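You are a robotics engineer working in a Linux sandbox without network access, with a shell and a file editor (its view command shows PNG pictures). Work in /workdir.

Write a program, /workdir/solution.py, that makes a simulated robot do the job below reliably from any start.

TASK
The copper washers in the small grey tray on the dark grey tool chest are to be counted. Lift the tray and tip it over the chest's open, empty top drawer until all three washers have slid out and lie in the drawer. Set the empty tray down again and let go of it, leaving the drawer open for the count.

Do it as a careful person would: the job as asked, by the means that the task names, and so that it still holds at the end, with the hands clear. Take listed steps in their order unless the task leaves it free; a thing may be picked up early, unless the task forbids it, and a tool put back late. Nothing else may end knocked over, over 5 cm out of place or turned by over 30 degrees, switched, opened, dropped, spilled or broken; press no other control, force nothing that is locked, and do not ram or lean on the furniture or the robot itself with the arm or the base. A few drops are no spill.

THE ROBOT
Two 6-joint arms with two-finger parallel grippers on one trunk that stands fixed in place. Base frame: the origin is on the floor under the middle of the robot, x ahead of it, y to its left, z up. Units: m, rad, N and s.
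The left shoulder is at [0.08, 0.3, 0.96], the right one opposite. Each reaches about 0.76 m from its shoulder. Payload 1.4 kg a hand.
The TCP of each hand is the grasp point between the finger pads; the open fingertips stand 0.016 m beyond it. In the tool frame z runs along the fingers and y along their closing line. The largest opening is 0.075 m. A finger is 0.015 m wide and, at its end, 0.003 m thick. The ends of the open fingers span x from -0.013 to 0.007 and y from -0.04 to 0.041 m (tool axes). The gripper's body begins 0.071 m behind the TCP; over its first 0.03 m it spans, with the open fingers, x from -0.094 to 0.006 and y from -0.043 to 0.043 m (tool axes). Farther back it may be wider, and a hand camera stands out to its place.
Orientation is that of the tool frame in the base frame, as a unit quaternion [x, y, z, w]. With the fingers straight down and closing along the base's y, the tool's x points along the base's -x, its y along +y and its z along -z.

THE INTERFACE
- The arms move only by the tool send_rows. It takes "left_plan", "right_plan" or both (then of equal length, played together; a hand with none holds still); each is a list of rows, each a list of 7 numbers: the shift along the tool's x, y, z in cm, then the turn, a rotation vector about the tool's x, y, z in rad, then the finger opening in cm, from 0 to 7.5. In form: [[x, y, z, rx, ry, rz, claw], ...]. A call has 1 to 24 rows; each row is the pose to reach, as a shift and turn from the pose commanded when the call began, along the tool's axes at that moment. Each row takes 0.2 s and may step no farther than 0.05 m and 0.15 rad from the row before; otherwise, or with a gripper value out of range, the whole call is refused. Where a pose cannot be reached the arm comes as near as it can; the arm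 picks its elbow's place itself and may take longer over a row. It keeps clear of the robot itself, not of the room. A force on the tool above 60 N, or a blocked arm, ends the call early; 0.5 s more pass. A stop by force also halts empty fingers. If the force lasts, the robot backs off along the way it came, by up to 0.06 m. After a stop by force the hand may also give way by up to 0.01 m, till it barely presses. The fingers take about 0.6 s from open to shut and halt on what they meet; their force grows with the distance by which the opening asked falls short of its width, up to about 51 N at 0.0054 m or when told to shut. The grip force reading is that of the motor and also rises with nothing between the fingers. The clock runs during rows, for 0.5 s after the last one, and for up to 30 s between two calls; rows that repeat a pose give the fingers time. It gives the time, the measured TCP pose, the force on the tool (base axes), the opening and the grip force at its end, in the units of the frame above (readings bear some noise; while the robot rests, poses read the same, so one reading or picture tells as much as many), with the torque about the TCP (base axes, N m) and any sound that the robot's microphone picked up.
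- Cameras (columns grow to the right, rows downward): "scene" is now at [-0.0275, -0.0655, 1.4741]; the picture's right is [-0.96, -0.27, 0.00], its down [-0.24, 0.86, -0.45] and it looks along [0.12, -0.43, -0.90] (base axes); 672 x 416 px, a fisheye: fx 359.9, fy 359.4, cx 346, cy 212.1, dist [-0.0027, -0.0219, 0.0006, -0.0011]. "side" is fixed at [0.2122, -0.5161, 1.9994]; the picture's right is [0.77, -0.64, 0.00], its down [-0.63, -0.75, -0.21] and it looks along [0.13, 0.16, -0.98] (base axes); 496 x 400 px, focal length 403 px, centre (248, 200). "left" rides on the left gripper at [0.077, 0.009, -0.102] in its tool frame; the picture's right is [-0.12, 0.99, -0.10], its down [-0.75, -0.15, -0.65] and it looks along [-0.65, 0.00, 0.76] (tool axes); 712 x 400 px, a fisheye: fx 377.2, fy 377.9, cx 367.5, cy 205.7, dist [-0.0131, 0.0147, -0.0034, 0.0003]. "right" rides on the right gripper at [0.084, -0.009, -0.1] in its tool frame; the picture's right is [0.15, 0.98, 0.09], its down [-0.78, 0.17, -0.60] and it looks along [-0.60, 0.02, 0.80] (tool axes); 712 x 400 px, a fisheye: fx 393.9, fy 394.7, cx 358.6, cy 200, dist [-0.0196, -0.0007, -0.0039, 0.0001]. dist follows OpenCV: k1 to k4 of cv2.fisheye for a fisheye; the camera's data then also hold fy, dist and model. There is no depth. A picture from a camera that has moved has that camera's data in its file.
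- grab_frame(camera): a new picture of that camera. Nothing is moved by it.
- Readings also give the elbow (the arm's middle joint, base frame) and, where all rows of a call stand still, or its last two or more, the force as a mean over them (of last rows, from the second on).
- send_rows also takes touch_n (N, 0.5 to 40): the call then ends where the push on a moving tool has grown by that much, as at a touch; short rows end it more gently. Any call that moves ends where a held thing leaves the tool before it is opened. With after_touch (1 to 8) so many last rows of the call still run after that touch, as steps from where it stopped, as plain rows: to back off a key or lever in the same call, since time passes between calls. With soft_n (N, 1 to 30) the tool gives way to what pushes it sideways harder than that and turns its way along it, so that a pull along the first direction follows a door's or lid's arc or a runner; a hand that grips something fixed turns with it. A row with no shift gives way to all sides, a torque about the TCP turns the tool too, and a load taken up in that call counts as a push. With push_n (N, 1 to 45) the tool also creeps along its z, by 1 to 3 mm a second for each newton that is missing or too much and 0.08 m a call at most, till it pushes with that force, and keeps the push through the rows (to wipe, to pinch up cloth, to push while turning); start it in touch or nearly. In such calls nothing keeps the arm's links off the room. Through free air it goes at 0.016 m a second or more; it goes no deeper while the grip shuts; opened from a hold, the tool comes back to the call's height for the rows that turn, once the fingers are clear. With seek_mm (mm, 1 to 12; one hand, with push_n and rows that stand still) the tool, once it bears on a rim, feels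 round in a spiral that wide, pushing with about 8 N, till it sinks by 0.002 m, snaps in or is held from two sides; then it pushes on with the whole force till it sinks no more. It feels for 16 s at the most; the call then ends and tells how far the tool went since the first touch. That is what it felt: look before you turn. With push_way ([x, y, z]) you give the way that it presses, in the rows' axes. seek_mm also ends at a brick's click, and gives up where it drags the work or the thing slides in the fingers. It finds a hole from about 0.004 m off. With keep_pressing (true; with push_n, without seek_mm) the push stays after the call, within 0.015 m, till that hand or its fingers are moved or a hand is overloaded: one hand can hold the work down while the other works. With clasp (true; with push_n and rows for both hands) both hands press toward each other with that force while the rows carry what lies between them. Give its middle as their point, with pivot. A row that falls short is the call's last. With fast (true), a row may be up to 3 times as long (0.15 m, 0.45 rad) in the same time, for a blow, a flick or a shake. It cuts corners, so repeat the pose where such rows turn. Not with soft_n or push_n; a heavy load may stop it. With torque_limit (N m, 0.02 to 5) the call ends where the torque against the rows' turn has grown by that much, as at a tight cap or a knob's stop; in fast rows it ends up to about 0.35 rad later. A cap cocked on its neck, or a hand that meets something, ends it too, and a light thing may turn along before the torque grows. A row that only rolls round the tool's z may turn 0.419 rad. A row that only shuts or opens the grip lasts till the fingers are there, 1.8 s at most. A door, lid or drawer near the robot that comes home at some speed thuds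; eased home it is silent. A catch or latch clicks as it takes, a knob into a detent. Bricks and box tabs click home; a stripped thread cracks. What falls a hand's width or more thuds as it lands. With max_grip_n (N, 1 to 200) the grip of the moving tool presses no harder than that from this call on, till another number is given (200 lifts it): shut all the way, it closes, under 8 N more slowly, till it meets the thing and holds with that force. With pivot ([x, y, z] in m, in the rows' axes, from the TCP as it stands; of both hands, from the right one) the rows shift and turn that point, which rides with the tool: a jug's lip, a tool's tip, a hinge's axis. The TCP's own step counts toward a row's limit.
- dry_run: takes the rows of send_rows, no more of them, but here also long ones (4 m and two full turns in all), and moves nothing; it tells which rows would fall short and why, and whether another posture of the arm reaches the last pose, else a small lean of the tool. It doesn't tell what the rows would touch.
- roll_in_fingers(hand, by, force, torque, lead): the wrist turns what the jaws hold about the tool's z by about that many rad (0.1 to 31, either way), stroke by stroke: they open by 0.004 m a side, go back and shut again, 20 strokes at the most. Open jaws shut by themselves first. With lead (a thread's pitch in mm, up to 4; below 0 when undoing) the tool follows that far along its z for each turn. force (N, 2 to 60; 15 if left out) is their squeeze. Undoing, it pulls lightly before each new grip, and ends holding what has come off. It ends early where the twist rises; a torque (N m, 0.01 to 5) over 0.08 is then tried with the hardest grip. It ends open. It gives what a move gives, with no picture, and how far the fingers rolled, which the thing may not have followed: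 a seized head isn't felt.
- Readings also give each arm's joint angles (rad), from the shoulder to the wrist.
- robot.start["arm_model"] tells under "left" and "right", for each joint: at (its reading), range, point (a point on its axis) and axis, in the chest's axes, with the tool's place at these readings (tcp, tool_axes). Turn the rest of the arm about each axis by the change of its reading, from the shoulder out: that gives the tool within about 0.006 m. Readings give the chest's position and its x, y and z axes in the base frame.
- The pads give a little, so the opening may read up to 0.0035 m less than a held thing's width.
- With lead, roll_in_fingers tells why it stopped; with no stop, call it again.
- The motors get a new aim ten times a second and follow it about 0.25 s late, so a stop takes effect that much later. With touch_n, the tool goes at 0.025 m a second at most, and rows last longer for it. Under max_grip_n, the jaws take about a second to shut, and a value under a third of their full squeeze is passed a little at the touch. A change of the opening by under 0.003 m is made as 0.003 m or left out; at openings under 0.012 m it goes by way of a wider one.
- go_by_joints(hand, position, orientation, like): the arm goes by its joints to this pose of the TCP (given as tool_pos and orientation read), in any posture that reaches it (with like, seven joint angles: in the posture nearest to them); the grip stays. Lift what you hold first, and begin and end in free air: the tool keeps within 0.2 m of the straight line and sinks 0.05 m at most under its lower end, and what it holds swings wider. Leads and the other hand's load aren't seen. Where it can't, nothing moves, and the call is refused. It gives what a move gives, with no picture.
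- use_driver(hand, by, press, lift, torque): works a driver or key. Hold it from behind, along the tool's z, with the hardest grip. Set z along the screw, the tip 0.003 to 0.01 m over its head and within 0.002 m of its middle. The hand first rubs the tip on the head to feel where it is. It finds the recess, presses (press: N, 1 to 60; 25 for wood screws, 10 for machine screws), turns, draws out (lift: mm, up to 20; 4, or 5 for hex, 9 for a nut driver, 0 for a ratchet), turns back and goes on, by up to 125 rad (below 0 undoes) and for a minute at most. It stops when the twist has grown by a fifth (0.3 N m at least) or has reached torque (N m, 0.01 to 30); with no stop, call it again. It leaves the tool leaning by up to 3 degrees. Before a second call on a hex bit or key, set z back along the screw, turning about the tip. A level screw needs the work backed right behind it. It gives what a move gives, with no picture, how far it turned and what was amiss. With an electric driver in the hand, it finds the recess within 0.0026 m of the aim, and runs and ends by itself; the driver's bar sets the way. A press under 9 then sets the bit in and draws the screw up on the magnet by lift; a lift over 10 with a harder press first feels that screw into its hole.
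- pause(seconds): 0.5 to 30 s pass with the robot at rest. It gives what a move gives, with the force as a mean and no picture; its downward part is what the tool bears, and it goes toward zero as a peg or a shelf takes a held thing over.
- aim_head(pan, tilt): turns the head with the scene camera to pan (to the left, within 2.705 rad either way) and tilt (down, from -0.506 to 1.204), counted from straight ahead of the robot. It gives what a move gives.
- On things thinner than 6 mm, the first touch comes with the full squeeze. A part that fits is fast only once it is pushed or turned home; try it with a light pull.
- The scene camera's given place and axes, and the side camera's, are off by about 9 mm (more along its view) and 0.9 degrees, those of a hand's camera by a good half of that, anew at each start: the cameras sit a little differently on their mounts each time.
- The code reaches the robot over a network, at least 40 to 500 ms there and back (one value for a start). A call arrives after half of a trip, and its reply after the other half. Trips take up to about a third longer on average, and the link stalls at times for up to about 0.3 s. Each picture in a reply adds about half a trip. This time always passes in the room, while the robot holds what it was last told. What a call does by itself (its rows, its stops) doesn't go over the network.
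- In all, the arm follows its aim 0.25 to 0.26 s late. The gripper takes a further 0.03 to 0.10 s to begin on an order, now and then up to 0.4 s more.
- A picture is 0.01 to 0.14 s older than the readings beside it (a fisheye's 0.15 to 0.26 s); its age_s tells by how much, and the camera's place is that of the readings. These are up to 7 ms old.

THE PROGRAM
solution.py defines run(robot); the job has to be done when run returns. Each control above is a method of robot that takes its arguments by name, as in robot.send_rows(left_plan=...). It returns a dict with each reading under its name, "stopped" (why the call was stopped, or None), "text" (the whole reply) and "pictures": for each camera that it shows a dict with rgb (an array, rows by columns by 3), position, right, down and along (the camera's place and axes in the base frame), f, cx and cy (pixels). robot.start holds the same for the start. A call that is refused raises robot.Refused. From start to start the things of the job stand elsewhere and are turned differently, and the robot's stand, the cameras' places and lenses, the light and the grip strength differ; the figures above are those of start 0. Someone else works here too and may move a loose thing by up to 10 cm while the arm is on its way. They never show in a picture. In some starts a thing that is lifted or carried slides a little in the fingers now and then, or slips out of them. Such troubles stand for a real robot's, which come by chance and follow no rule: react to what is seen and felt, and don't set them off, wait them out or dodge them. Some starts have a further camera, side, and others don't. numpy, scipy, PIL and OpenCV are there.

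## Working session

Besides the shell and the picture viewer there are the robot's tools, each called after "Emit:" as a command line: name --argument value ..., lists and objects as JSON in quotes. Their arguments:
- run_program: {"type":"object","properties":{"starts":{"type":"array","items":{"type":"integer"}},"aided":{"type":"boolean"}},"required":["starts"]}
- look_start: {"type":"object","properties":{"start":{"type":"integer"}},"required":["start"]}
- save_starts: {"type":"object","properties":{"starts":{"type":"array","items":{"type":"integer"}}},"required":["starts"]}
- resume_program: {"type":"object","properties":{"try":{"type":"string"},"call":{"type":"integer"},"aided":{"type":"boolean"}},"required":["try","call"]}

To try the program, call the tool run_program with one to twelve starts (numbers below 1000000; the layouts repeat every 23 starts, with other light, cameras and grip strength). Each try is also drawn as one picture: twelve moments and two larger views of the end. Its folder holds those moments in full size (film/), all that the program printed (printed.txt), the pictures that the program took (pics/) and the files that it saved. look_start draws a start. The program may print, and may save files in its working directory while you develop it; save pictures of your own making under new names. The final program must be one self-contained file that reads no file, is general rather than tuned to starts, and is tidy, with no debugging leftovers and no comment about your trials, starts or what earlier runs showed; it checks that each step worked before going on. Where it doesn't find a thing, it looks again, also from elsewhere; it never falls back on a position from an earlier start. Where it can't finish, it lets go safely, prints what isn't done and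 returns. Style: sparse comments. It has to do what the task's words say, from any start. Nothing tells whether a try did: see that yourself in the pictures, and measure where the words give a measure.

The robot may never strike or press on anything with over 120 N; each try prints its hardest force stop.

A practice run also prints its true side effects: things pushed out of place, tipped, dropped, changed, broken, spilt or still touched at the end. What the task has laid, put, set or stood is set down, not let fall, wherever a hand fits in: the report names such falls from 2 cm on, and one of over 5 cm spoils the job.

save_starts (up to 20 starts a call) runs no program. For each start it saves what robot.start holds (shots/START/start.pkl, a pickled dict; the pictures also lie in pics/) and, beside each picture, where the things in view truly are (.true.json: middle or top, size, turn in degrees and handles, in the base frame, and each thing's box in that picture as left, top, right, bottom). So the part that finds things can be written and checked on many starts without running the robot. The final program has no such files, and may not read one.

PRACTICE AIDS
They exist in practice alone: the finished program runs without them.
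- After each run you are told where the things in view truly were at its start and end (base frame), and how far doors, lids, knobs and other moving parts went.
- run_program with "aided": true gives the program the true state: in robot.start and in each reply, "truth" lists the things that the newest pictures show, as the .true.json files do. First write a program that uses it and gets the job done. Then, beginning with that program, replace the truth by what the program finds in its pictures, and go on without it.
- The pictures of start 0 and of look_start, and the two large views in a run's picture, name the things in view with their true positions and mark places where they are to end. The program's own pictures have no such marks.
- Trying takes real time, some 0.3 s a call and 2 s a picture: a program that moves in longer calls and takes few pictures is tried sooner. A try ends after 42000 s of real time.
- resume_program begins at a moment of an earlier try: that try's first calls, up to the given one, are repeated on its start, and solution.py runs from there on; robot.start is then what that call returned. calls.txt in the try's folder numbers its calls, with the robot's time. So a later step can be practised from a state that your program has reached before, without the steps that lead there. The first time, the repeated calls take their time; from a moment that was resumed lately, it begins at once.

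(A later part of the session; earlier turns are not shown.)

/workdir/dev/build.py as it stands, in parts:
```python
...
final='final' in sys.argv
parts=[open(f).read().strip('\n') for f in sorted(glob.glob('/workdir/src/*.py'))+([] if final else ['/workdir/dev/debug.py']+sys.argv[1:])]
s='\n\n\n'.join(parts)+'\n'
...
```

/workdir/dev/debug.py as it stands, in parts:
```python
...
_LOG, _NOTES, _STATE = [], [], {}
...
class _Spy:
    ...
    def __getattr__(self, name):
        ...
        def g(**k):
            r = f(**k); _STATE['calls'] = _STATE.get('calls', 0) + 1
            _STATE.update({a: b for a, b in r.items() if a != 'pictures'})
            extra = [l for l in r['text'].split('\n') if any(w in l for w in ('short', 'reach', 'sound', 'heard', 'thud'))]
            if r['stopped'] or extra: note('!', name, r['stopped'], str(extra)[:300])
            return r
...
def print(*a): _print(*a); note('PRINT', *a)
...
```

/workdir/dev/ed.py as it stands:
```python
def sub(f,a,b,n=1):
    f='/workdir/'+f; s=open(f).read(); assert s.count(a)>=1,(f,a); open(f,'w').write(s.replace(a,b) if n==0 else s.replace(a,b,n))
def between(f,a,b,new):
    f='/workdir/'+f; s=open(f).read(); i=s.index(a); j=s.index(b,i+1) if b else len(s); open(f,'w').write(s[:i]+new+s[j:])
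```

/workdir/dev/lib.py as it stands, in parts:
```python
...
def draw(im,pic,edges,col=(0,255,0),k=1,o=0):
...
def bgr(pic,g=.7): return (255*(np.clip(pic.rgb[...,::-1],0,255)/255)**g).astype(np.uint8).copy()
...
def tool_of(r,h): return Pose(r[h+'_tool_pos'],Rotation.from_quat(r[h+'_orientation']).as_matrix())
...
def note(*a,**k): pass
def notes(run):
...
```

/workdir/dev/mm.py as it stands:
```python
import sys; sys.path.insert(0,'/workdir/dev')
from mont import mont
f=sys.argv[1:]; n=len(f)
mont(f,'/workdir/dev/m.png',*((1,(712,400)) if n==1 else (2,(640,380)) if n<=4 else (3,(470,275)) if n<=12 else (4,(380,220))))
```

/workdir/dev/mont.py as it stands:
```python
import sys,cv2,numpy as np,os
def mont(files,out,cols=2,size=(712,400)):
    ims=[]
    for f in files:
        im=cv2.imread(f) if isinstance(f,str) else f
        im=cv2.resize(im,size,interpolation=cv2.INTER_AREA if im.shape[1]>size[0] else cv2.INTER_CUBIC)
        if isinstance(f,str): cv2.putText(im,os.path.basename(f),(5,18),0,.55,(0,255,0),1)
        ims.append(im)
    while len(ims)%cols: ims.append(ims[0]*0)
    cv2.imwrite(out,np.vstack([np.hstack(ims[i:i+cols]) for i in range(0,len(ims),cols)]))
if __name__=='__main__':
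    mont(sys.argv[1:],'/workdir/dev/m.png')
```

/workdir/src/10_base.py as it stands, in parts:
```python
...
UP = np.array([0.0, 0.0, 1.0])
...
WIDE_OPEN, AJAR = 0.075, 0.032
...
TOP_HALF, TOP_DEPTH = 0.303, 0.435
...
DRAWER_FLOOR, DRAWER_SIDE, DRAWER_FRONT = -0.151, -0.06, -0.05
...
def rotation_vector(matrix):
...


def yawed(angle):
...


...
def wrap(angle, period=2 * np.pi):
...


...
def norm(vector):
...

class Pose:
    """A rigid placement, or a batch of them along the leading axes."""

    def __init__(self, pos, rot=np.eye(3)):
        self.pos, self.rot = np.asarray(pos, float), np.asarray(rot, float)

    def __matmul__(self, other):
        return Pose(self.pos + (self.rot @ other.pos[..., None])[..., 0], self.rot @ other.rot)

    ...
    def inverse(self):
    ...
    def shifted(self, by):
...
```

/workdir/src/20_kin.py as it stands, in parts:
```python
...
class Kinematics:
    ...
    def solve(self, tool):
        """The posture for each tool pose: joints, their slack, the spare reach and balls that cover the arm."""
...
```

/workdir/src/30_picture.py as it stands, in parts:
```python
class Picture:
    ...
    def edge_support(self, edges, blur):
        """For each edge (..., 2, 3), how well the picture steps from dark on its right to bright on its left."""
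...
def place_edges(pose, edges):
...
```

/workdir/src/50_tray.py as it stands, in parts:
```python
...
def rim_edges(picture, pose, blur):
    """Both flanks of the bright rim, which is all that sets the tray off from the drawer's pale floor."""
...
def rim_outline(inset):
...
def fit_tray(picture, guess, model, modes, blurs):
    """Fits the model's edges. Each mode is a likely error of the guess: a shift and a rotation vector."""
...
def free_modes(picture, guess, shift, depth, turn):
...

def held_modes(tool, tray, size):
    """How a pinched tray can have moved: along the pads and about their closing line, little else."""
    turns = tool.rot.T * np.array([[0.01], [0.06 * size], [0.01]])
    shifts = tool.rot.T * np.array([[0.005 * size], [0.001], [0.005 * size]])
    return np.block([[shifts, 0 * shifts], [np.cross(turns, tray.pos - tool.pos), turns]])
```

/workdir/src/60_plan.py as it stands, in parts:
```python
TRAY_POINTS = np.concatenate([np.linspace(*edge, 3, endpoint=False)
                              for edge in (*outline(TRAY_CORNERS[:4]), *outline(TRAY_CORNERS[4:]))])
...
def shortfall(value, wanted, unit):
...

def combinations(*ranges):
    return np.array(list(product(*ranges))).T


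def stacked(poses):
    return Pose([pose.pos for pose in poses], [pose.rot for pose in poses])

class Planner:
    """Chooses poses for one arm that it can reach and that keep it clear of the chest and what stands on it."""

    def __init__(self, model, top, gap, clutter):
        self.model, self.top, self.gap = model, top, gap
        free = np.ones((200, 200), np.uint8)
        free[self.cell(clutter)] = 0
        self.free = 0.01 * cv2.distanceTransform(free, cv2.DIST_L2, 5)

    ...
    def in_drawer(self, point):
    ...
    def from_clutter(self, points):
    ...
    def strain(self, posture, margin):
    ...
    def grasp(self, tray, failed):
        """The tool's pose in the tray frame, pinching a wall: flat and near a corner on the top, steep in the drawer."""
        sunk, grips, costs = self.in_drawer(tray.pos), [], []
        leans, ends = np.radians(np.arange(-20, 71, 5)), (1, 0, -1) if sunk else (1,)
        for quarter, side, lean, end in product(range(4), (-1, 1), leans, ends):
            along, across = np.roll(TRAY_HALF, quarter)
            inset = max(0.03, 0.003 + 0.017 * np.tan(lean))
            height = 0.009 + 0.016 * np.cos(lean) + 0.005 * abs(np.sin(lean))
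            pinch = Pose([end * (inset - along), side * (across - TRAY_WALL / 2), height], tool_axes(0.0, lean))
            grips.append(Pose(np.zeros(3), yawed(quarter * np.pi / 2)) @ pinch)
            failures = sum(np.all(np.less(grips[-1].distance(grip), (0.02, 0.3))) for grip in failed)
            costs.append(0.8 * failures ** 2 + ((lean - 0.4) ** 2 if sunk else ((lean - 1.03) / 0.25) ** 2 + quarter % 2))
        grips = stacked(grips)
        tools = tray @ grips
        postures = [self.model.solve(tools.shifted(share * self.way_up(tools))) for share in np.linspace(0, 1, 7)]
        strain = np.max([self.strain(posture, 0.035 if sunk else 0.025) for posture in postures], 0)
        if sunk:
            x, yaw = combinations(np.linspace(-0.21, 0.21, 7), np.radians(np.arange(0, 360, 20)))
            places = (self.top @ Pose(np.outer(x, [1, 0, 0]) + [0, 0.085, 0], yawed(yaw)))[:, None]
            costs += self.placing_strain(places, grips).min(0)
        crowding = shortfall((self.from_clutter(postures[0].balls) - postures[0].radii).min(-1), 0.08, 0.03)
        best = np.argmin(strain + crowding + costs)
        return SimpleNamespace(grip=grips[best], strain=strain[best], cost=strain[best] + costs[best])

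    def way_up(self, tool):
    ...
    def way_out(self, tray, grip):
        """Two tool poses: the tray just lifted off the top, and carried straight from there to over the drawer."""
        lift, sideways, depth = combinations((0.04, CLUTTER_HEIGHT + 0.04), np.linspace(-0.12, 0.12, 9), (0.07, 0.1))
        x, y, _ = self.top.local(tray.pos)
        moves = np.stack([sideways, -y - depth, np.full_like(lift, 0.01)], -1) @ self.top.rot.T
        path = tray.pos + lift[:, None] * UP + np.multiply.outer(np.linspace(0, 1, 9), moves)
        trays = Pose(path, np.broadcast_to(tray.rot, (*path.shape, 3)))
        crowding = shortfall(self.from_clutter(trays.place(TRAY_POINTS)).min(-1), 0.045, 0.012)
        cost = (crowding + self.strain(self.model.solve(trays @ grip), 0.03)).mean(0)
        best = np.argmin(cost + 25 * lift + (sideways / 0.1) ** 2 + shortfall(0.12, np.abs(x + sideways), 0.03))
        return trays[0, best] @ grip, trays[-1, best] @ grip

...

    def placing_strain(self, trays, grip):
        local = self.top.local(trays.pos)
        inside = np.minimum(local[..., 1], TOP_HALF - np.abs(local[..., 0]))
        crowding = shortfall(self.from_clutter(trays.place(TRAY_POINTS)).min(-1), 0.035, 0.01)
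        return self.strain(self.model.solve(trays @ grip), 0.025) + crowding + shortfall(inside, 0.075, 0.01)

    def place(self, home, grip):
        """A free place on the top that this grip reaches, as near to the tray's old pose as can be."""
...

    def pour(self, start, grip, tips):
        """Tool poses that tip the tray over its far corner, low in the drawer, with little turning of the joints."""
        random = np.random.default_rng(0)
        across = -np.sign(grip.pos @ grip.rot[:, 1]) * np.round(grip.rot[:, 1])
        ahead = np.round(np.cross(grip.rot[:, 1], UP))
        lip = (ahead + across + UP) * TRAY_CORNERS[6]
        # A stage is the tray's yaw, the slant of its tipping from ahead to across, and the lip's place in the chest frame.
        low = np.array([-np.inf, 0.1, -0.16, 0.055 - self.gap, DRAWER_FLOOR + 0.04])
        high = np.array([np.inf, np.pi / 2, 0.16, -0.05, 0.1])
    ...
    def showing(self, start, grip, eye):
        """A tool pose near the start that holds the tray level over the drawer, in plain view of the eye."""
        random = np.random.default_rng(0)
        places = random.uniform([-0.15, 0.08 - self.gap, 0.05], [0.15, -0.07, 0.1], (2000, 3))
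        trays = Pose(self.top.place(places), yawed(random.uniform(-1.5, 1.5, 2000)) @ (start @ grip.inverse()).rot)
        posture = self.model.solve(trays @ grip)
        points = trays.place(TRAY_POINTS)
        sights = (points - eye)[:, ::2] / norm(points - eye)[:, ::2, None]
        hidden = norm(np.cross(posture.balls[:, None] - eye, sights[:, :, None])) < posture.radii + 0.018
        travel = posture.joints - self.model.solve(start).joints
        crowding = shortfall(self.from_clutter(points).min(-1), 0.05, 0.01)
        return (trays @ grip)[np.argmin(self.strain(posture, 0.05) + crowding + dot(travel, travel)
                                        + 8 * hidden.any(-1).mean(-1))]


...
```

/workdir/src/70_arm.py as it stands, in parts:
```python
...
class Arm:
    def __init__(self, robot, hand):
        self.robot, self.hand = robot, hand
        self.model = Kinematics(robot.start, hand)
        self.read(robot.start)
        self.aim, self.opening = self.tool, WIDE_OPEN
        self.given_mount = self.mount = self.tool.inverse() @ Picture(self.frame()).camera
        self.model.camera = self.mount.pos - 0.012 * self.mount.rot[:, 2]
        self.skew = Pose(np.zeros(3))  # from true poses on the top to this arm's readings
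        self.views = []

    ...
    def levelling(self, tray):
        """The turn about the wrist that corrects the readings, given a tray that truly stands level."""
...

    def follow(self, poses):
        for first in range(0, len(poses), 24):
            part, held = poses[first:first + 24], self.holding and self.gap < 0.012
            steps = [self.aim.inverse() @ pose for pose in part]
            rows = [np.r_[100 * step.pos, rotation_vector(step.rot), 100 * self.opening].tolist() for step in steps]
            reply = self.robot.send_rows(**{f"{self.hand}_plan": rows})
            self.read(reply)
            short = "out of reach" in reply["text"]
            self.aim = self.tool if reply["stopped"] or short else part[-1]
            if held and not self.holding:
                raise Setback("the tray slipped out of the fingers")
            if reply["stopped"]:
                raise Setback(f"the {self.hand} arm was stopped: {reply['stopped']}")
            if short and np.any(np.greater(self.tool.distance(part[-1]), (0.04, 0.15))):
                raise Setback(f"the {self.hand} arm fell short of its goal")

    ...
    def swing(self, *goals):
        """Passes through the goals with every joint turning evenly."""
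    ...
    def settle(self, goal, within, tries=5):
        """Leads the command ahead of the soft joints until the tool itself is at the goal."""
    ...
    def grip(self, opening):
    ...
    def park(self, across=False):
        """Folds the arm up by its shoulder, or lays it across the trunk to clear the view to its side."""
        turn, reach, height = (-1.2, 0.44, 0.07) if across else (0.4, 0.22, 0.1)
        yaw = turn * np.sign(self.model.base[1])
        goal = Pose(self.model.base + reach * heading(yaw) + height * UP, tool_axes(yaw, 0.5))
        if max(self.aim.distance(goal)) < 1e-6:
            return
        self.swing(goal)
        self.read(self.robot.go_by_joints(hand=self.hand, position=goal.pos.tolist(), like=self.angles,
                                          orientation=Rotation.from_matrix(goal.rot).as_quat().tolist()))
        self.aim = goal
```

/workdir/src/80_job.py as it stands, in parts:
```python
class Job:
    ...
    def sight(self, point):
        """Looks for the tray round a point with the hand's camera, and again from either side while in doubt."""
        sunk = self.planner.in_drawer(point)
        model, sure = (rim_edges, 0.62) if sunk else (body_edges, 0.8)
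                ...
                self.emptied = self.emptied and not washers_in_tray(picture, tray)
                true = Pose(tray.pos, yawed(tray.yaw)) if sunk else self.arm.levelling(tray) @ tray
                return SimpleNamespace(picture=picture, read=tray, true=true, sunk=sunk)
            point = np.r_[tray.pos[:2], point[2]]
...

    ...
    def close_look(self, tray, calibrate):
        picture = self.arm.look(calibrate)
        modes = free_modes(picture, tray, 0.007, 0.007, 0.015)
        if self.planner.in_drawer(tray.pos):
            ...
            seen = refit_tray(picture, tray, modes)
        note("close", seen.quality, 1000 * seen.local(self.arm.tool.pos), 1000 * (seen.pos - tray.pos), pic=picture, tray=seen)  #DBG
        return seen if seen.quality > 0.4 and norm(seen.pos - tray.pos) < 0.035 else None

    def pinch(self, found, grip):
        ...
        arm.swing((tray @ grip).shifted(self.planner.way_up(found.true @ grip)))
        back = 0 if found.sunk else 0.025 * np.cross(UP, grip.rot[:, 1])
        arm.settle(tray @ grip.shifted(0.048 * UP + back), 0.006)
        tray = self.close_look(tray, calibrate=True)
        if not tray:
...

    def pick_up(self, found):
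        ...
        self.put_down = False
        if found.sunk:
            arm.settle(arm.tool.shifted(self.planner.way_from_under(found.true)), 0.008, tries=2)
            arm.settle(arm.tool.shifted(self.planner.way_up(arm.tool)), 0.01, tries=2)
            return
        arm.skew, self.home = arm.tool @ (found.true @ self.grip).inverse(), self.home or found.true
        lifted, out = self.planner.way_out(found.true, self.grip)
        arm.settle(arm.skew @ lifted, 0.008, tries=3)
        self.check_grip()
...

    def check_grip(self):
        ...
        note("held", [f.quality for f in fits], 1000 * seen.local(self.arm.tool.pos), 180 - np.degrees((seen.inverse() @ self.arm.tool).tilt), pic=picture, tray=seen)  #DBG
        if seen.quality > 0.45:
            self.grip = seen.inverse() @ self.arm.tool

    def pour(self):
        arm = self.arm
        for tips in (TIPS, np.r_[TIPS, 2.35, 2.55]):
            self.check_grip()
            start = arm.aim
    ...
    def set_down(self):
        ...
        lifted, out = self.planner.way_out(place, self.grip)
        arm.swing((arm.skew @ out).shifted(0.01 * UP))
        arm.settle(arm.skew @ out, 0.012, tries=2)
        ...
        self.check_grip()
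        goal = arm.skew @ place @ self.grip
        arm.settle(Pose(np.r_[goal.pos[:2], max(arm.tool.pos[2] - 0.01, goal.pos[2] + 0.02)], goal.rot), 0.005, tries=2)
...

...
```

View /workdir/dev/m.png

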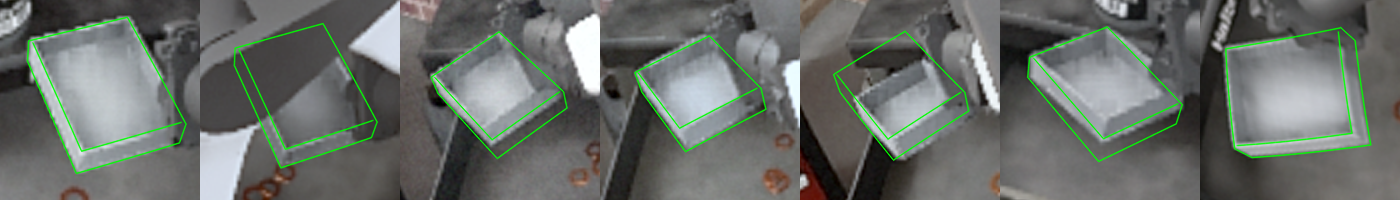

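Emit:
run_program --starts '[3,6,13,14]'

```text
start 3: the program ran to its end; ended at 147 s after 95 calls; force stops 0; side effects: none; picture: runs/014_start3/film.png
truly, at the start (base frame, m): bolt tray middle [0.641, -0.03, 0.853], turned -1.0 degrees; grey chest first drawer inside top [0.419, -0.065, 0.687], turned -69.0 degrees; sealing washer middle [0.621, -0.029, 0.843], turned -1.0 degrees; sealing washer middle [0.662, -0.012, 0.843], turned -1.0 degrees; sealing washer middle [0.661, -0.05, 0.843], turned -1.0 degrees; paste tin middle [0.593, 0.123, 0.898], turned -44.0 degrees; grey chest first drawer middle [0.381, -0.079, 0.712], slid to 0.2934 (shut 0.0, open 0.312); wax tub middle [0.708, 0.265, 0.883], turned -65.0 degrees
truly, at the end (base frame, m): bolt tray middle [0.616, -0.042, 0.853], turned -2.0 degrees; grey chest first drawer inside top [0.419, -0.065, 0.687], turned -69.0 degrees; sealing washer middle [0.365, -0.046, 0.69], turned -2.0 degrees; sealing washer middle [0.408, 0.004, 0.688], turned -117.0 degrees; sealing washer middle [0.374, -0.016, 0.688], turned -133.0 degrees; paste tin middle [0.593, 0.123, 0.898], turned -44.0 degrees
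truly, parts that move: grey chest first drawer slides from 0 (shut) to 312 (open) mm: 293.4 at the start, 293.4 to 293.4 on the way, 293.4 at the end; grey chest second drawer slides from 0 (shut) to 312 (open) mm: 0 at the start, 0 to 0 on the way, 0 at the end; grey chest third drawer slides from 0 (shut) to 312 (open) mm: 0 at the start, 0 to 0 on the way, 0 at the end; grey chest fourth drawer slides from 0 (shut) to 312 (open) mm: 0 at the start, 0 to 0 on the way, 0 at the end
Trying again: test drop.
The tray stands empty on the chest; 3 of 3 washers are in sight in the drawer.

start 6: the program ran to its end; ended at 210 s after 116 calls; force stops 0; side effects: none; picture: runs/014_start6/film.png
truly, at the start (base frame, m): bolt tray middle [0.299, -0.844, 0.862], turned -97.0 degrees; grey chest first drawer inside top [0.267, -0.605, 0.696], turned -165.0 degrees; sealing washer middle [0.301, -0.825, 0.853], turned -97.0 degrees; sealing washer middle [0.314, -0.866, 0.853], turned -97.0 degrees; sealing washer middle [0.277, -0.862, 0.853], turned -97.0 degrees; grey chest first drawer middle [0.256, -0.565, 0.722], slid to 0.308 (shut 0.0, open 0.312)
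truly, at the end (base frame, m): 
truly, parts that move: grey chest first drawer slides from 0 (shut) to 312 (open) mm: 308 at the start, 308 to 308.1 on the way, 308.1 at the end; grey chest second drawer slides from 0 (shut) to 312 (open) mm: 0 at the start, 0 to 0 on the way, 0 at the end; grey chest third drawer slides from 0 (shut) to 312 (open) mm: 0 at the start, 0 to 0 on the way, 0 at the end; grey chest fourth drawer slides from 0 (shut) to 312 (open) mm: 0 at the start, 0 to 0 on the way, 0 at the end
Trying again: test drop.
The tray stands empty on the chest; 2 of 3 washers are in sight in the drawer.

start 13: the program ran to its end; ended at 144 s after 88 calls; force stops 0; side effects: paste tin was pushed out of place; picture: runs/014_start13/film.png
truly, at the start (base frame, m): bolt tray middle [0.676, -0.043, 0.854], turned 0.0 degrees; grey chest first drawer inside top [0.506, 0.008, 0.688], turned -68.0 degrees; sealing washer middle [0.656, -0.043, 0.844], turned 0.0 degrees; sealing washer middle [0.696, -0.025, 0.844], turned 0.0 degrees; sealing washer middle [0.696, -0.063, 0.844], turned 0.0 degrees; paste tin middle [0.607, 0.138, 0.899], turned -16.0 degrees; grey chest first drawer middle [0.468, -0.007, 0.713], slid to 0.2382 (shut 0.0, open 0.312); wax tub middle [0.783, 0.277, 0.884], turned -64.0 degrees
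truly, at the end (base frame, m): 
truly, parts that move: grey chest first drawer slides from 0 (shut) to 312 (open) mm: 238.2 at the start, 238.2 to 238.2 on the way, 238.2 at the end; grey chest second drawer slides from 0 (shut) to 312 (open) mm: 0 at the start, 0 to 0 on the way, 0 at the end; grey chest third drawer slides from 0 (shut) to 312 (open) mm: 41.6 at the start, 41.6 to 41.6 on the way, 41.6 at the end
Trying again: test drop.
The tray stands empty on the chest; 3 of 3 washers are in sight in the drawer.

start 14: the program ran to its end; ended at 297 s after 178 calls; force stops 0; side effects: none; picture: runs/014_start14/film.png
truly, at the start (base frame, m): bolt tray middle [0.348, 0.798, 0.861], turned 42.0 degrees; grey chest first drawer inside top [0.263, 0.6, 0.695], turned -26.0 degrees; sealing washer middle [0.333, 0.784, 0.852], turned 42.0 degrees; sealing washer middle [0.351, 0.824, 0.852], turned 42.0 degrees; sealing washer middle [0.376, 0.796, 0.852], turned 42.0 degrees; balance weight middle [0.61, -0.268, 0.792], turned -36.0 degrees; balancer main switch middle [0.555, -0.343, 0.646], turned to 0.0 degrees (shut 0.0, open 90.0); balance weight middle [0.707, -0.339, 0.792], turned -36.0 degrees; grey chest first drawer middle [0.245, 0.563, 0.721], slid to 0.2972 (shut 0.0, open 0.312); pliers middle [0.772, -0.213, 0.791], turned 34.0 degrees; balance weight middle [0.804, -0.409, 0.792], turned -36.0 degrees
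truly, at the end (base frame, m): bolt tray middle [0.34, 0.779, 0.861], turned 43.0 degrees; grey chest first drawer inside top [0.262, 0.597, 0.695], turned -26.0 degrees; sealing washer middle [0.204, 0.553, 0.697], turned -18.0 degrees; sealing washer middle [0.237, 0.577, 0.7], turned 56.0 degrees; sealing washer middle [0.246, 0.578, 0.697], turned -2.0 degrees; grey chest first drawer middle [0.243, 0.561, 0.721], slid to 0.2998 (shut 0.0, open 0.312)
truly, parts that move: balancer main switch turns from 0 (shut) to 90 (open) degrees: 0 at the start, 0 to 0 on the way, 0 at the end; grey chest first drawer slides from 0 (shut) to 312 (open) mm: 297.2 at the start, 290.5 to 299.8 on the way, 299.8 at the end; grey chest second drawer slides from 0 (shut) to 312 (open) mm: 0 at the start, 0 to 0 on the way, 0 at the end; grey chest third drawer slides from 0 (shut) to 312 (open) mm: 0 at the start, 0 to 0 on the way, 0 at the end; grey chest fourth drawer slides from 0 (shut) to 312 (open) mm: 57.4 at the start, 57.4 to 57.4 on the way, 57.4 at the end
Trying again: test drop.
Trying again: the tray is no longer under the hand.
Trying again: the tray is no longer under the hand.
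Trying again: the tray is no longer under the hand.
The tray stands empty on the chest; 3 of 3 washers are in sight in the drawer.
```

```bash
cd /workdir && cat runs/014_start13/notes.txt; echo; cat runs/014_start14/notes.txt; grep -A30 DROP runs/014_start{3,6}/notes.txt -h
```

```text
11 t12 chest 0.000 0.551 [0.558 0.049 0.833] -68.4 0.23
11 t12 spotted [0.891 [0.117 0.088 0.000]]
14 t25 sight 0.911 [0.67 -0.049 0.815] [179 3.86] 3
14 t25 top 0.489 [-0.009 0.021 0.005] [-0.019 0.026 0.001]
14 t25 grasp right 0.000 [32.6 48.5 21.3] 60
18 t31 close 0.761 [70.4 51.8 61.7] [13.2 2.2 2.16]
23 t37 close 0.682 [38.4 44.2 19.8] [6.04 -3.28 2.84]
24 t39 shut 0.002 [5.82 -4.32 -1.58]
28 t43 held [0.709 0.709] [38.3 50.5 20] 59.6
31 t46 held [0.635 0.635] [39.2 50.6 20.6] 60.8
31 t46 pour 0.040 2.61
39 t61 tipped 
40 t67 DROP [-0.019 -0.113 0.043] 16
42 t70 PRINT Trying again: test drop.
48 t78 spotted None
51 t83 sight 0.806 [0.435 -0.034 0.694] [15 1.23] 0
51 t83 grasp left 0.000 [63.5 20 24.5] 40
56 t94 close 0.669 [56.2 37.9 73.1] [11.2 -13.7 -7.12]
60 t99 close 0.349 [51.6 8.44 22.6] [8.65 13.6 3.2]
61 t102 shut 0.002 [0.378 -0.78 0.503]
66 t109 held [0.611 0.612] [64.7 23.8 27.7] 39
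70 t118 held [0.209 0.404] [61.6 114 19.2] 51.7
76 t126 down [2.62 0.656 20.5] -60.9
83 t136 sight 0.929 [0.605 0.139 0.841] [144 3.87] 0
88 t144 count [[0.009 -0.096 0.003] [-0.054 -0.046 0.003] [-0.095 -0.006 0.003]]
88 t144 PRINT The tray stands empty on the chest; 3 of 3 washers are in sight in the drawer.

16 t22 chest 1.15 0.433 [0.328 0.699 0.843] -27 0.286
16 t22 spotted [0.846 [-0.015 0.108 0.000]]
19 t31 sight 0.916 [0.348 0.831 0.862] [39.6 7.36] 3
19 t31 top 0.457 [0.037 0.004 0.003] [0.043 -0.003 0.001]
19 t31 grasp left 0.000 [-32.6 -48.5 21.3] 60
23 t37 close 0.78 [-51.8 -51.7 45.6] [-9.88 -5.72 26.2]
30 t43 close 0.759 [-31 -47.1 23.5] [-0.319 -1.16 -2.45]
31 t45 shut 0.003 [1.55 1.44 2.17]
35 t48 held [0.78 0.785] [-28.6 -48.4 25.2] 61.9
38 t52 held [0.768 0.769] [-29 -48.6 26] 64
38 t52 pour 0.014 2.74
46 t66 tipped 
47 t72 DROP [0.131 -0.132 -0.010] 16
49 t75 PRINT Trying again: test drop.
60 t94 spotted None
63 t97 sight 0.557 [0.363 0.503 0.701] [22.3 6.48] 0
66 t101 sight 0.763 [0.373 0.491 0.703] [22 6.55] 0
66 t101 grasp left 0.000 [0.000 48.5 25.6] 25
70 t111 close 0.040 [5.64 43.5 90.4] [-3.15 5.97 -12.2]
70 t111 PRINT Trying again: the tray is no longer under the hand.
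81 t131 spotted None
84 t134 sight 0.76 [0.375 0.551 0.701] [22.3 6.63] 0
84 t134 grasp left 0.000 [-63.5 20 25.6] 25
88 t146 close 0.334 [-61.9 30.2 71.8] [3.19 -9.93 1.8]
88 t146 PRINT Trying again: the tray is no longer under the hand.
99 t168 spotted None
102 t172 sight 0.499 [0.396 0.555 0.701] [20.7 1.97] 0
105 t176 sight 0.817 [0.396 0.538 0.707] [22.1 7.17] 0
105 t176 grasp left 0.000 [-63.5 0.000 25.6] 10
110 t188 close 0.261 [-54.9 -3.92 66.6] [-14 -2.68 2.02]
110 t188 PRINT Trying again: the tray is no longer under the hand.
121 t210 spotted None
124 t213 sight 0.727 [0.375 0.55 0.698] [22.3 6.37] 0
124 t213 grasp left 0.000 [-63.5 -20 25.6] 10
128 t226 close 0.434 [-62.9 -9.64 69.9] [1.7 -8.94 1.3]
136 t233 close 0.573 [-50.7 -14.4 22.8] [-6.9 -6.99 4.11]
140 t238 shut 0.003 [5.37 2.46 -1.5]
145 t245 held [0.412 0.409] [-63.8 -16.5 28.9] 9.12
149 t251 held [0.486 0.487] [-63.8 -17.7 28.9] 8.75
153 t256 down [-0.091 0.697 -4.93] 13.9
154 t257 down [-0.491 0.297 -16.8] 13.8
155 t258 down [-0.391 -0.103 -17.1] 2.1
156 t260 down [-0.091 -0.603 -18.2] -8.8
157 t261 down [-0.591 -0.603 -19.5] -19.5
163 t268 sight 0.914 [0.34 0.819 0.872] [41.6 7.38] 0
173 t287 count [[-0.037 -0.083 0.003] [-0.012 -0.042 0.003]]
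176 t292 count [[-0.015 -0.019 0.003] [0.009 0.024 0.003] [0.000 0.018 0.003]]
178 t297 PRINT The tray stands empty on the chest; 3 of 3 washers are in sight in the drawer.
42 t67 DROP [-0.027 -0.121 0.017] 12
43 t69 ! send_rows None ['heard: thud']
44 t71 PRINT Trying again: test drop.
50 t78 spotted None
53 t83 sight 0.545 [0.404 -0.030 0.693] [20.4 5.96] 0
56 t87 sight 0.695 [0.402 -0.025 0.694] [20.8 6.77] 0
56 t87 grasp right 0.000 [-63.5 -20 25.4] 30
61 t99 close 0.678 [-50.6 -20.5 71.4] [-12.3 -4.22 1.43]
65 t103 close 0.622 [-58.7 -24.9 24.3] [-4.39 0.893 0.465]
66 t105 shut 0.002 [4.8 -4.86 -1.05]
71 t113 held [0.529 0.528] [-61.9 -20.9 24.4] 30.6
75 t118 held [0.629 0.512] [-61.8 -17.1 21.6] 31.3
80 t124 down [-0.022 0.392 -3.24] 12.3
81 t126 down [2.68 1.59 -4.04] 1.09
82 t127 down [4.28 1.79 -4.14] -10.8
83 t128 down [4.18 2.59 -5.14] -21.8
90 t138 sight 0.909 [0.627 -0.027 0.846] [-1.87 3.39] 0
95 t146 count [[-0.068 0.002 0.003] [-0.037 -0.054 0.003] [-0.063 -0.036 0.003]]
95 t146 PRINT The tray stands empty on the chest; 3 of 3 washers are in sight in the drawer.
--
50 t89 DROP [-0.053 -0.117 0.028] 12
51 t91 ! send_rows None ['heard: thud']
52 t92 PRINT Trying again: test drop.
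63 t115 spotted None
66 t119 sight 0.615 [0.317 -0.613 0.697] [113 1.09] 0
69 t124 sight 0.628 [0.318 -0.615 0.696] [113 1.96] 0
69 t124 grasp right 0.000 [63.5 20 25.6] 25
73 t135 close 0.595 [60.8 12.5 71.8] [-6.24 -1.91 2.74]
77 t140 close 0.47 [62.6 17.6 21.8] [-4.52 -0.359 1.97]
78 t143 shut 0.002 [-0.933 -2.36 -3.77]
83 t151 held [0.501 0.502] [62.2 21.5 32.2] 28.9
85 t156 ! send_rows None ['right hand out of reach, approached as far as the arm can: row 7 (row 7: joint 4 at its end (1 is at the shoulder); short by 0.007 m and 0.0 rad)']
87 t158 held [0.482 0.482] [62.9 20.1 35.7] 31.4
88 t160 ! send_rows None ['right hand out of reach, approached as far as the arm can: row 1 (row 1: joint 4 at its end (1 is at the shoulder); short by 0.008 m and 0.0 rad)']
89 t161 ! send_rows None ['right hand out of reach, approached as far as the arm can: row 1 (row 1: joint 4 at its end (1 is at the shoulder); short by 0.007 m and 0.0 rad)']
91 t164 down [1.88 -3.05 0.556] -9.56
92 t166 down [2.38 -2.45 -0.744] -20.3
98 t175 sight 0.905 [0.306 -0.856 0.85] [88.7 1.11] 0
108 t198 count [[-0.108 -0.096 0.003] [-0.12 -0.128 0.003]]
111 t201 count [[-0.121 -0.114 0.003] [-0.132 -0.145 0.003]]
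114 t205 count [[-0.132 -0.147 0.003] [-0.12 -0.116 0.003]]
116 t210 PRINT The tray stands empty on the chest; 2 of 3 washers are in sight in the drawer.
```

View /workdir/runs/014_start13/film.png

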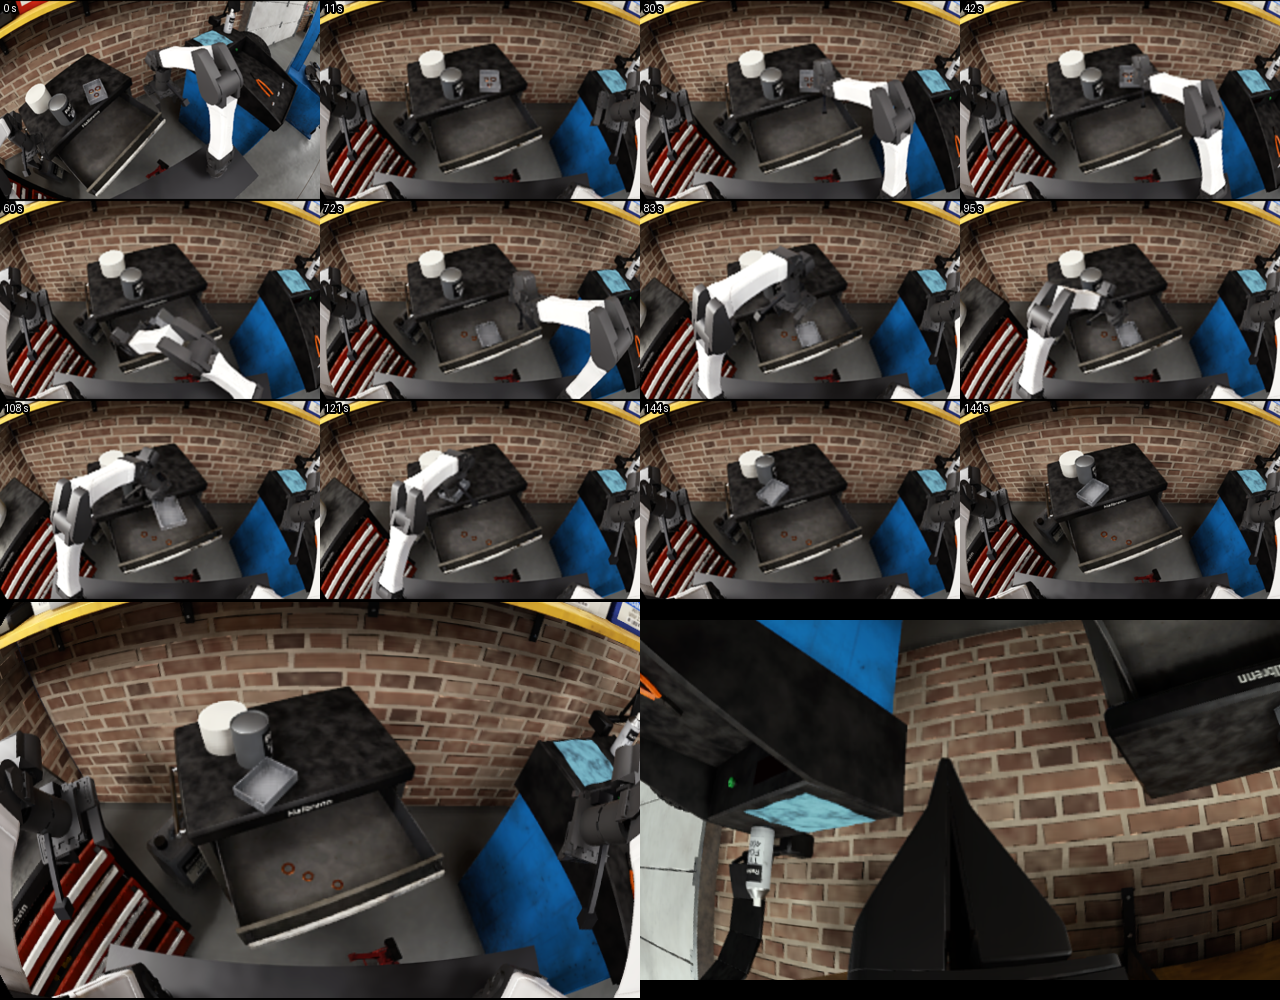

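```bash
cd /workdir && ls runs/014_start13/*.jpg runs/014_start14/*.jpg | xargs -n1 basename | tr '\n' ' '; python dev/mm.py runs/014_start13/{n15_spotted,n18_close,n19_close,n21_held,n22_held}.jpg runs/014_start14/{n15_spotted,n17_sight,n19_close,n22_sight,n24_close,n30_close,n36_close}.jpg
```

```text
n01_chest.jpg n02_spotted.jpg n03_sight.jpg n06_close.jpg n07_close.jpg n09_held.jpg n10_held.jpg n12_tipped.jpg n15_spotted.jpg n16_sight.jpg n18_close.jpg n19_close.jpg n21_held.jpg n22_held.jpg n24_sight.jpg n25_count.jpg n01_chest.jpg n02_spotted.jpg n03_sight.jpg n06_close.jpg n07_close.jpg n09_held.jpg n10_held.jpg n12_tipped.jpg n15_spotted.jpg n16_sight.jpg n17_sight.jpg n19_close.jpg n21_spotted.jpg n22_sight.jpg n24_close.jpg n26_spotted.jpg n27_sight.jpg n28_sight.jpg n30_close.jpg n32_spotted.jpg n33_sight.jpg n35_close.jpg n36_close.jpg n38_held.jpg n39_held.jpg n45_sight.jpg n46_count.jpg n47_count.jpg 
```

View /workdir/dev/m.png

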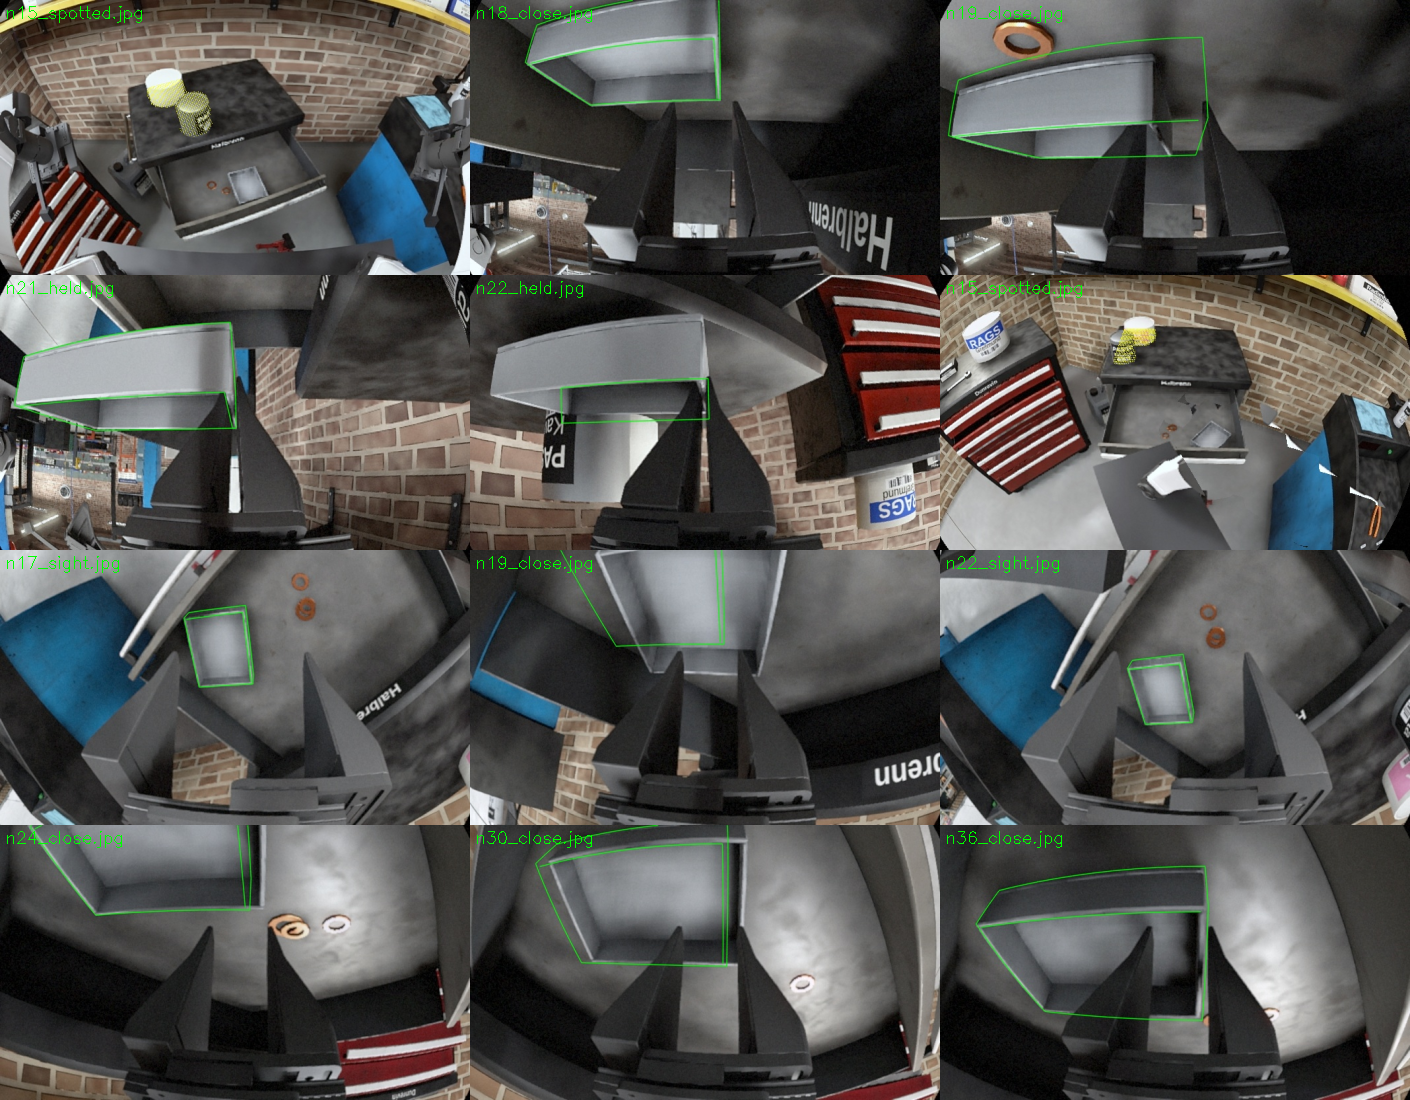

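```bash
cd /workdir/dev && cat > t_hover.py <<'EOF'
from lib import *
W=np.array([-0.044,0,-0.166]); X=[];Y=[]
for run in sorted(os.listdir('/workdir/runs')):
    if not os.path.exists(f'/workdir/runs/{run}/notes.pkl') or run<'010': continue
    N=notes(run); L=[l.split() for l in open(f'/workdir/runs/{run}/notes.txt')]
    Q=[float(l[3]) for l in L if len(l)>3 and l[2]=='close']; k=-1; seen=set()
    for a,b in zip(N,N[1:]):
        if b.tag=='close': k+=1
        if a.tag=='sight' and b.tag=='close' and Q[k]>.43:
            sunk=a.tray.pos[2]<.77
            if sunk in seen: continue
            seen.add(sunk)
            h=min(('left','right'),key=lambda h:norm(tool_of(a.reply,h).pos-a.pic.camera.pos))
            t1,t2=tool_of(a.reply,h),tool_of(b.reply,h); w1,w2=t1.place([W])[0],t2.place([W])[0]
            R=yawed(a.tray.yaw)@a.tray.rot.T
            true=w1+R@(a.tray.pos-w1); pred=w2+R.T@(true-w2)-a.tray.pos
            X.append(pred); Y.append(b.tray.pos-a.tray.pos)
            if '-v' in sys.argv: print(run,int(sunk),np.degrees(a.tray.tilt).round(1),(1000*pred).round(),(1000*Y[-1]).round(),np.degrees(rotation_vector(b.tray.rot@a.tray.rot.T)).round(1))
X,Y=np.array(X),np.array(Y); g=(X*Y).sum(0)/(X*X).sum(0); print(len(X),g,1000*Y.std(0),1000*Y.mean(0))
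for k in (0,.5,.75,1): print(k,1000*np.sqrt(((Y-k*X)**2).mean(0)),1000*np.abs(Y-k*X).max(0))
EOF
python t_hover.py -v
```

```text
010_start48 0 2.4 [ 1. -5. -0.] [ 2. -6.  2.] [-0.5  0.7  1. ]
010_start54 0 4.2 [ -6. -10.   2.] [-3. -4. 19.] [-0.2  0.4  0.4]
011_start0 0 3.5 [ 5. -5. -2.] [  8. -11.   2.] [ 0.1 -0.3  0.5]
011_start20 0 3.1 [ 2. -8.  3.] [ 1. -1. 12.] [0.5 1.1 0.8]
011_start46 0 2.7 [ 5. -5. -2.] [  6. -13.   3.] [-0.5 -0.3  0.4]
011_start53 0 2.2 [ 2. -6.  0.] [ 1. -4.  7.] [-0.4  0.3  0.4]
011_start57 0 3.5 [-6. -1. -6.] [-10. -12.  -4.] [-0.3  1.4  0.4]
011_start62 0 3.6 [-4. -9. -2.] [-3. -3.  5.] [0.  0.7 1.4]
014_start13 0 3.9 [9. 1. 1.] [13.  2.  2.] [-0.9  0.4  0.6]
014_start13 1 1.2 [-4. -1. -2.] [ 11. -14.  -7.] [ 1.  -0.8  1. ]
014_start14 0 7.4 [-10. -15.   1.] [-10.  -6.  26.] [1.  1.  1.1]
014_start14 1 6.4 [-17. -17.  -6.] [ 2. -9.  1.] [0.1 2.1 0.6]
014_start3 0 3.2 [-5. -5. -2.] [-5. -5.  5.] [-0.1  0.1 -0.2]
014_start3 1 6.8 [  1. -27.  -1.] [-12.  -4.   1.] [ 0.9 -0.5 -0.6]
014_start6 0 1.2 [-2.  2.  1.] [-7.  1.  1.] [ 1.3  2.1 -0.8]
014_start6 1 2.0 [-8.  1. -3.] [-6. -2.  3.] [ 0.1 -0.8 -0.4]
16 [0.537 0.399 0.934] [7.468 4.673 7.894] [-0.701 -5.564  4.949]
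0 [7.501 7.266 9.317] [13.246 13.67  26.194]
0.5 [6.594 6.142 9.046] [13.392 13.154 25.447]
0.75 [6.74  7.013 8.984] [14.508 16.008 25.074]
1 [7.276 8.562 8.972] [18.605 22.749 24.7  ]
```

```bash
cd /workdir/dev && python - <<'EOF'
from ed import *
f='src/60_plan.py'
between(f,'    def placing_strain','    def pour(self','''    def crowding(self, trays):
        room = self.from_clutter(trays.place(TRAY_POINTS)).min(-1)
        return shortfall(room, 0.04, 0.012) + shortfall(room, 0.02, 0.001)

    def placing_strain(self, trays, grip):
        local = self.top.local(trays.pos)
        inside = np.minimum(local[..., 1], TOP_HALF - np.abs(local[..., 0]))
        return self.strain(self.model.solve(trays @ grip), 0.025) + self.crowding(trays) + shortfall(inside, 0.07, 0.007)

    def place(self, home, grip):
        """A free place on the top that this grip reaches, as near to the tray's old pose as can be."""
        x, y, turn = combinations(np.linspace(-0.4, 0.4, 41), np.linspace(-0.16, 0.08, 13), np.radians(np.arange(0, 360, 15)))
        shifts = np.stack([x, y, np.full_like(x, self.top.pos[2] - home.pos[2])], -1) @ self.top.rot.T
        trays = Pose(home.pos + shifts, yawed(home.yaw + turn))
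        return trays[np.argmin(self.placing_strain(trays, grip) + norm(shifts) / 0.03 + np.abs(wrap(turn, np.pi)) / 0.3)]

''')
sub(f,'''        crowding = shortfall(self.from_clutter(trays.place(TRAY_POINTS)).min(-1), 0.045, 0.012)
        cost = (crowding + self.strain''','''        cost = (self.crowding(trays) + self.strain''')
sub(f,'''        postures = [self.model.solve(tools.shifted(share * self.way_up(tools))) for share in np.linspace(0, 1, 7)]
''','''        postures = [self.model.solve(tools.shifted(share * self.way_up(tools))) for share in np.linspace(0, 1, 7)]
        postures.append(self.model.solve(tray @ hovering(grips, sunk)))
''')
sub(f,'''class Planner:''','''def hovering(grip, sunk):
    """Where the hand stops on its way to a grip, to see the tray from close by."""
    return grip.shifted(0.056 * UP + (0 if sunk else 0.055) * np.cross(UP, grip.rot[..., 1]))


class Planner:''')
sub(f,"random.uniform([-0.15, 0.08 - self.gap, 0.05], [0.15, -0.07, 0.1]","random.uniform([-0.12, 0.08 - self.gap, 0.05], [0.12, -0.08, 0.1]")
sub(f,'''        crowding = shortfall(self.from_clutter(points).min(-1), 0.05, 0.01)
        return (trays @ grip)[np.argmin(self.strain(posture, 0.05) + crowding +''','''        return (trays @ grip)[np.argmin(self.strain(posture, 0.05) + self.crowding(trays) +''')

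f='src/70_arm.py'
sub(f,"  # from true poses on the top to this arm's readings","")
sub(f,'''    def follow(self''','''    def learn_skew(self, true_tool):
        self.skew = Pose(self.tool.pos - true_tool.pos, self.tool.rot @ true_tool.rot.T)

    def as_read(self, true_tool):
        return Pose(true_tool.pos + self.skew.pos, self.skew.rot @ true_tool.rot)

    def follow(self''')
sub(f,'''            return
        self.swing(goal)
''','''            return
        self.opening = 0 if self.holding else WIDE_OPEN
        self.swing(goal)
''')
f='src/50_tray.py'
sub(f,'''def held_modes''','''def refit_rim(picture, guess, modes):
    """Fits the rim from close by, after a coarse search round the guess."""
    trials = guess.shifted(combinations(*[np.linspace(-0.03, 0.03, 15)] * 3).T)
    support = picture.edge_support(place_edges(trials, rim_edges(picture, guess, 7.0)[0]), 7.0).mean(-1)
    fits = [fit_tray(picture, Pose(trials.pos[i], guess.rot), rim_edges, modes / 2, (6.0, 3.0))
            for i in np.argsort(-support)[:6]]
    return max(fits, key=lambda fit: fit.quality)


def held_modes''')
sub('src/60_plan.py','''def combinations(*ranges):
    return np.array(list(product(*ranges))).T


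''','')
sub('src/10_base.py','''class Pose:''','''def combinations(*ranges):
    return np.array(list(product(*ranges))).T


class Pose:''')
f='src/80_job.py'
between(f,'        modes = free_modes(picture, tray, 0.007','        note("close"','''        refit = refit_rim if self.planner.in_drawer(tray.pos) else refit_tray
        seen = refit(picture, tray, free_modes(picture, tray, 0.008, 0.008, 0.015))
''')
sub(f,"norm(seen.pos - tray.pos) < 0.035","norm(seen.pos - tray.pos) < 0.045")
sub(f,'''        back = 0 if found.sunk else 0.025 * np.cross(UP, grip.rot[:, 1])
        arm.settle(tray @ grip.shifted(0.048 * UP + back), 0.006)
''','''        arm.settle(tray @ hovering(grip, found.sunk), 0.006)
''')
sub(f,'''                true = Pose(tray.pos, yawed(tray.yaw)) if sunk else self.arm.levelling(tray) @ tray
''','''                true = self.arm.levelling(tray) @ tray
                note("true", true.pos)  #DBG
                if sunk:
                    true.pos[2] = self.planner.top.pos[2] + DRAWER_FLOOR
''')
sub(f,'''        if found.sunk:
            arm.settle(arm.tool''','''        arm.learn_skew(found.true @ self.grip)
        if found.sunk:
            arm.settle(arm.tool''')
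sub(f,"arm.skew, self.home = arm.tool @ (found.true @ self.grip).inverse(), self.home or found.true","self.home = self.home or found.true")
sub(f,"arm.skew @ lifted","arm.as_read(lifted)")
sub(f,"(arm.skew @ out).shifted","arm.as_read(out).shifted")
sub(f,"arm.skew @ out","arm.as_read(out)")
sub(f,"arm.skew @ place @ self.grip","arm.as_read(place @ self.grip)")
between(f,'        if seen.quality > 0.45:','    def pour','''        grip = seen.inverse() @ self.arm.tool
        change = self.grip.inverse() @ grip
        if seen.quality > 0.45 and np.all(np.abs(change.pos) < [0.03, 0.008, 0.03]):
            self.grip = grip

''')
sub('dev/debug.py','''            if r['stopped'] or extra''','''            if name == 'grab_frame' and r.get('truth'):
                now = [(t['name'][-6:], t.get('now') or [t['centre'], t['yaw']]) for t in r['truth'] if t['name'] in ('bolt tray', 'grey chest first drawer')]
                for a, b in now:
                    if _STATE.get('T' + a) != b: _STATE['T' + a] = b; note('truth', a, b)
            if r['stopped'] or extra''')
EOF
python - <<'EOF'
from lib import *
ims=[]
for run in ['014_start13','014_start14','014_start3','014_start6']:
    N=notes(run); L=[l for l in open(f'/workdir/runs/{run}/notes.txt') if ' close ' in l]
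    for n,l in zip([n for n in N if n.tag=='close'],L):
        if n.tray.pos[2]>.77: continue
        g=n.tray.shifted(-np.array(l.split('[')[2].split(']')[0].split(),float)/1000); t=time.time()
        f=refit_rim(n.pic,g,free_modes(n.pic,g,.008,.008,.015)); print(run,l.split()[3],round(f.quality,2),(1000*(f.pos-g.pos)).round(),round(time.time()-t,1))
        ims.append(cv2.resize(draw(bgr(n.pic),n.pic,place_edges(f,rim_outline(0))),(356,200)))
while len(ims)%4: ims.append(0*ims[0])
cv2.imwrite('m.png',np.vstack([np.hstack(ims[i:i+4]) for i in range(0,len(ims),4)]))
EOF
```

```text
014_start13 0.669 0.67 [ 11. -14.  -7.] 0.6
014_start13 0.349 0.43 [-7. -5. -1.] 0.6
014_start14 0.040 0.33 [-36.  29.   2.] 0.6
014_start14 0.334 0.43 [ -3. -24.   8.] 0.6
014_start14 0.261 0.55 [-24.  -5.  -1.] 0.6
014_start14 0.434 0.59 [ -4. -18.   7.] 0.6
014_start14 0.573 0.58 [-7. -7.  4.] 0.6
014_start3 0.678 0.68 [-12.  -4.   1.] 0.6
014_start3 0.622 0.62 [-4.  1.  0.] 0.6
014_start6 0.595 0.6 [-6. -2.  3.] 0.6
014_start6 0.47 0.47 [-5. -0.  2.] 0.6
```

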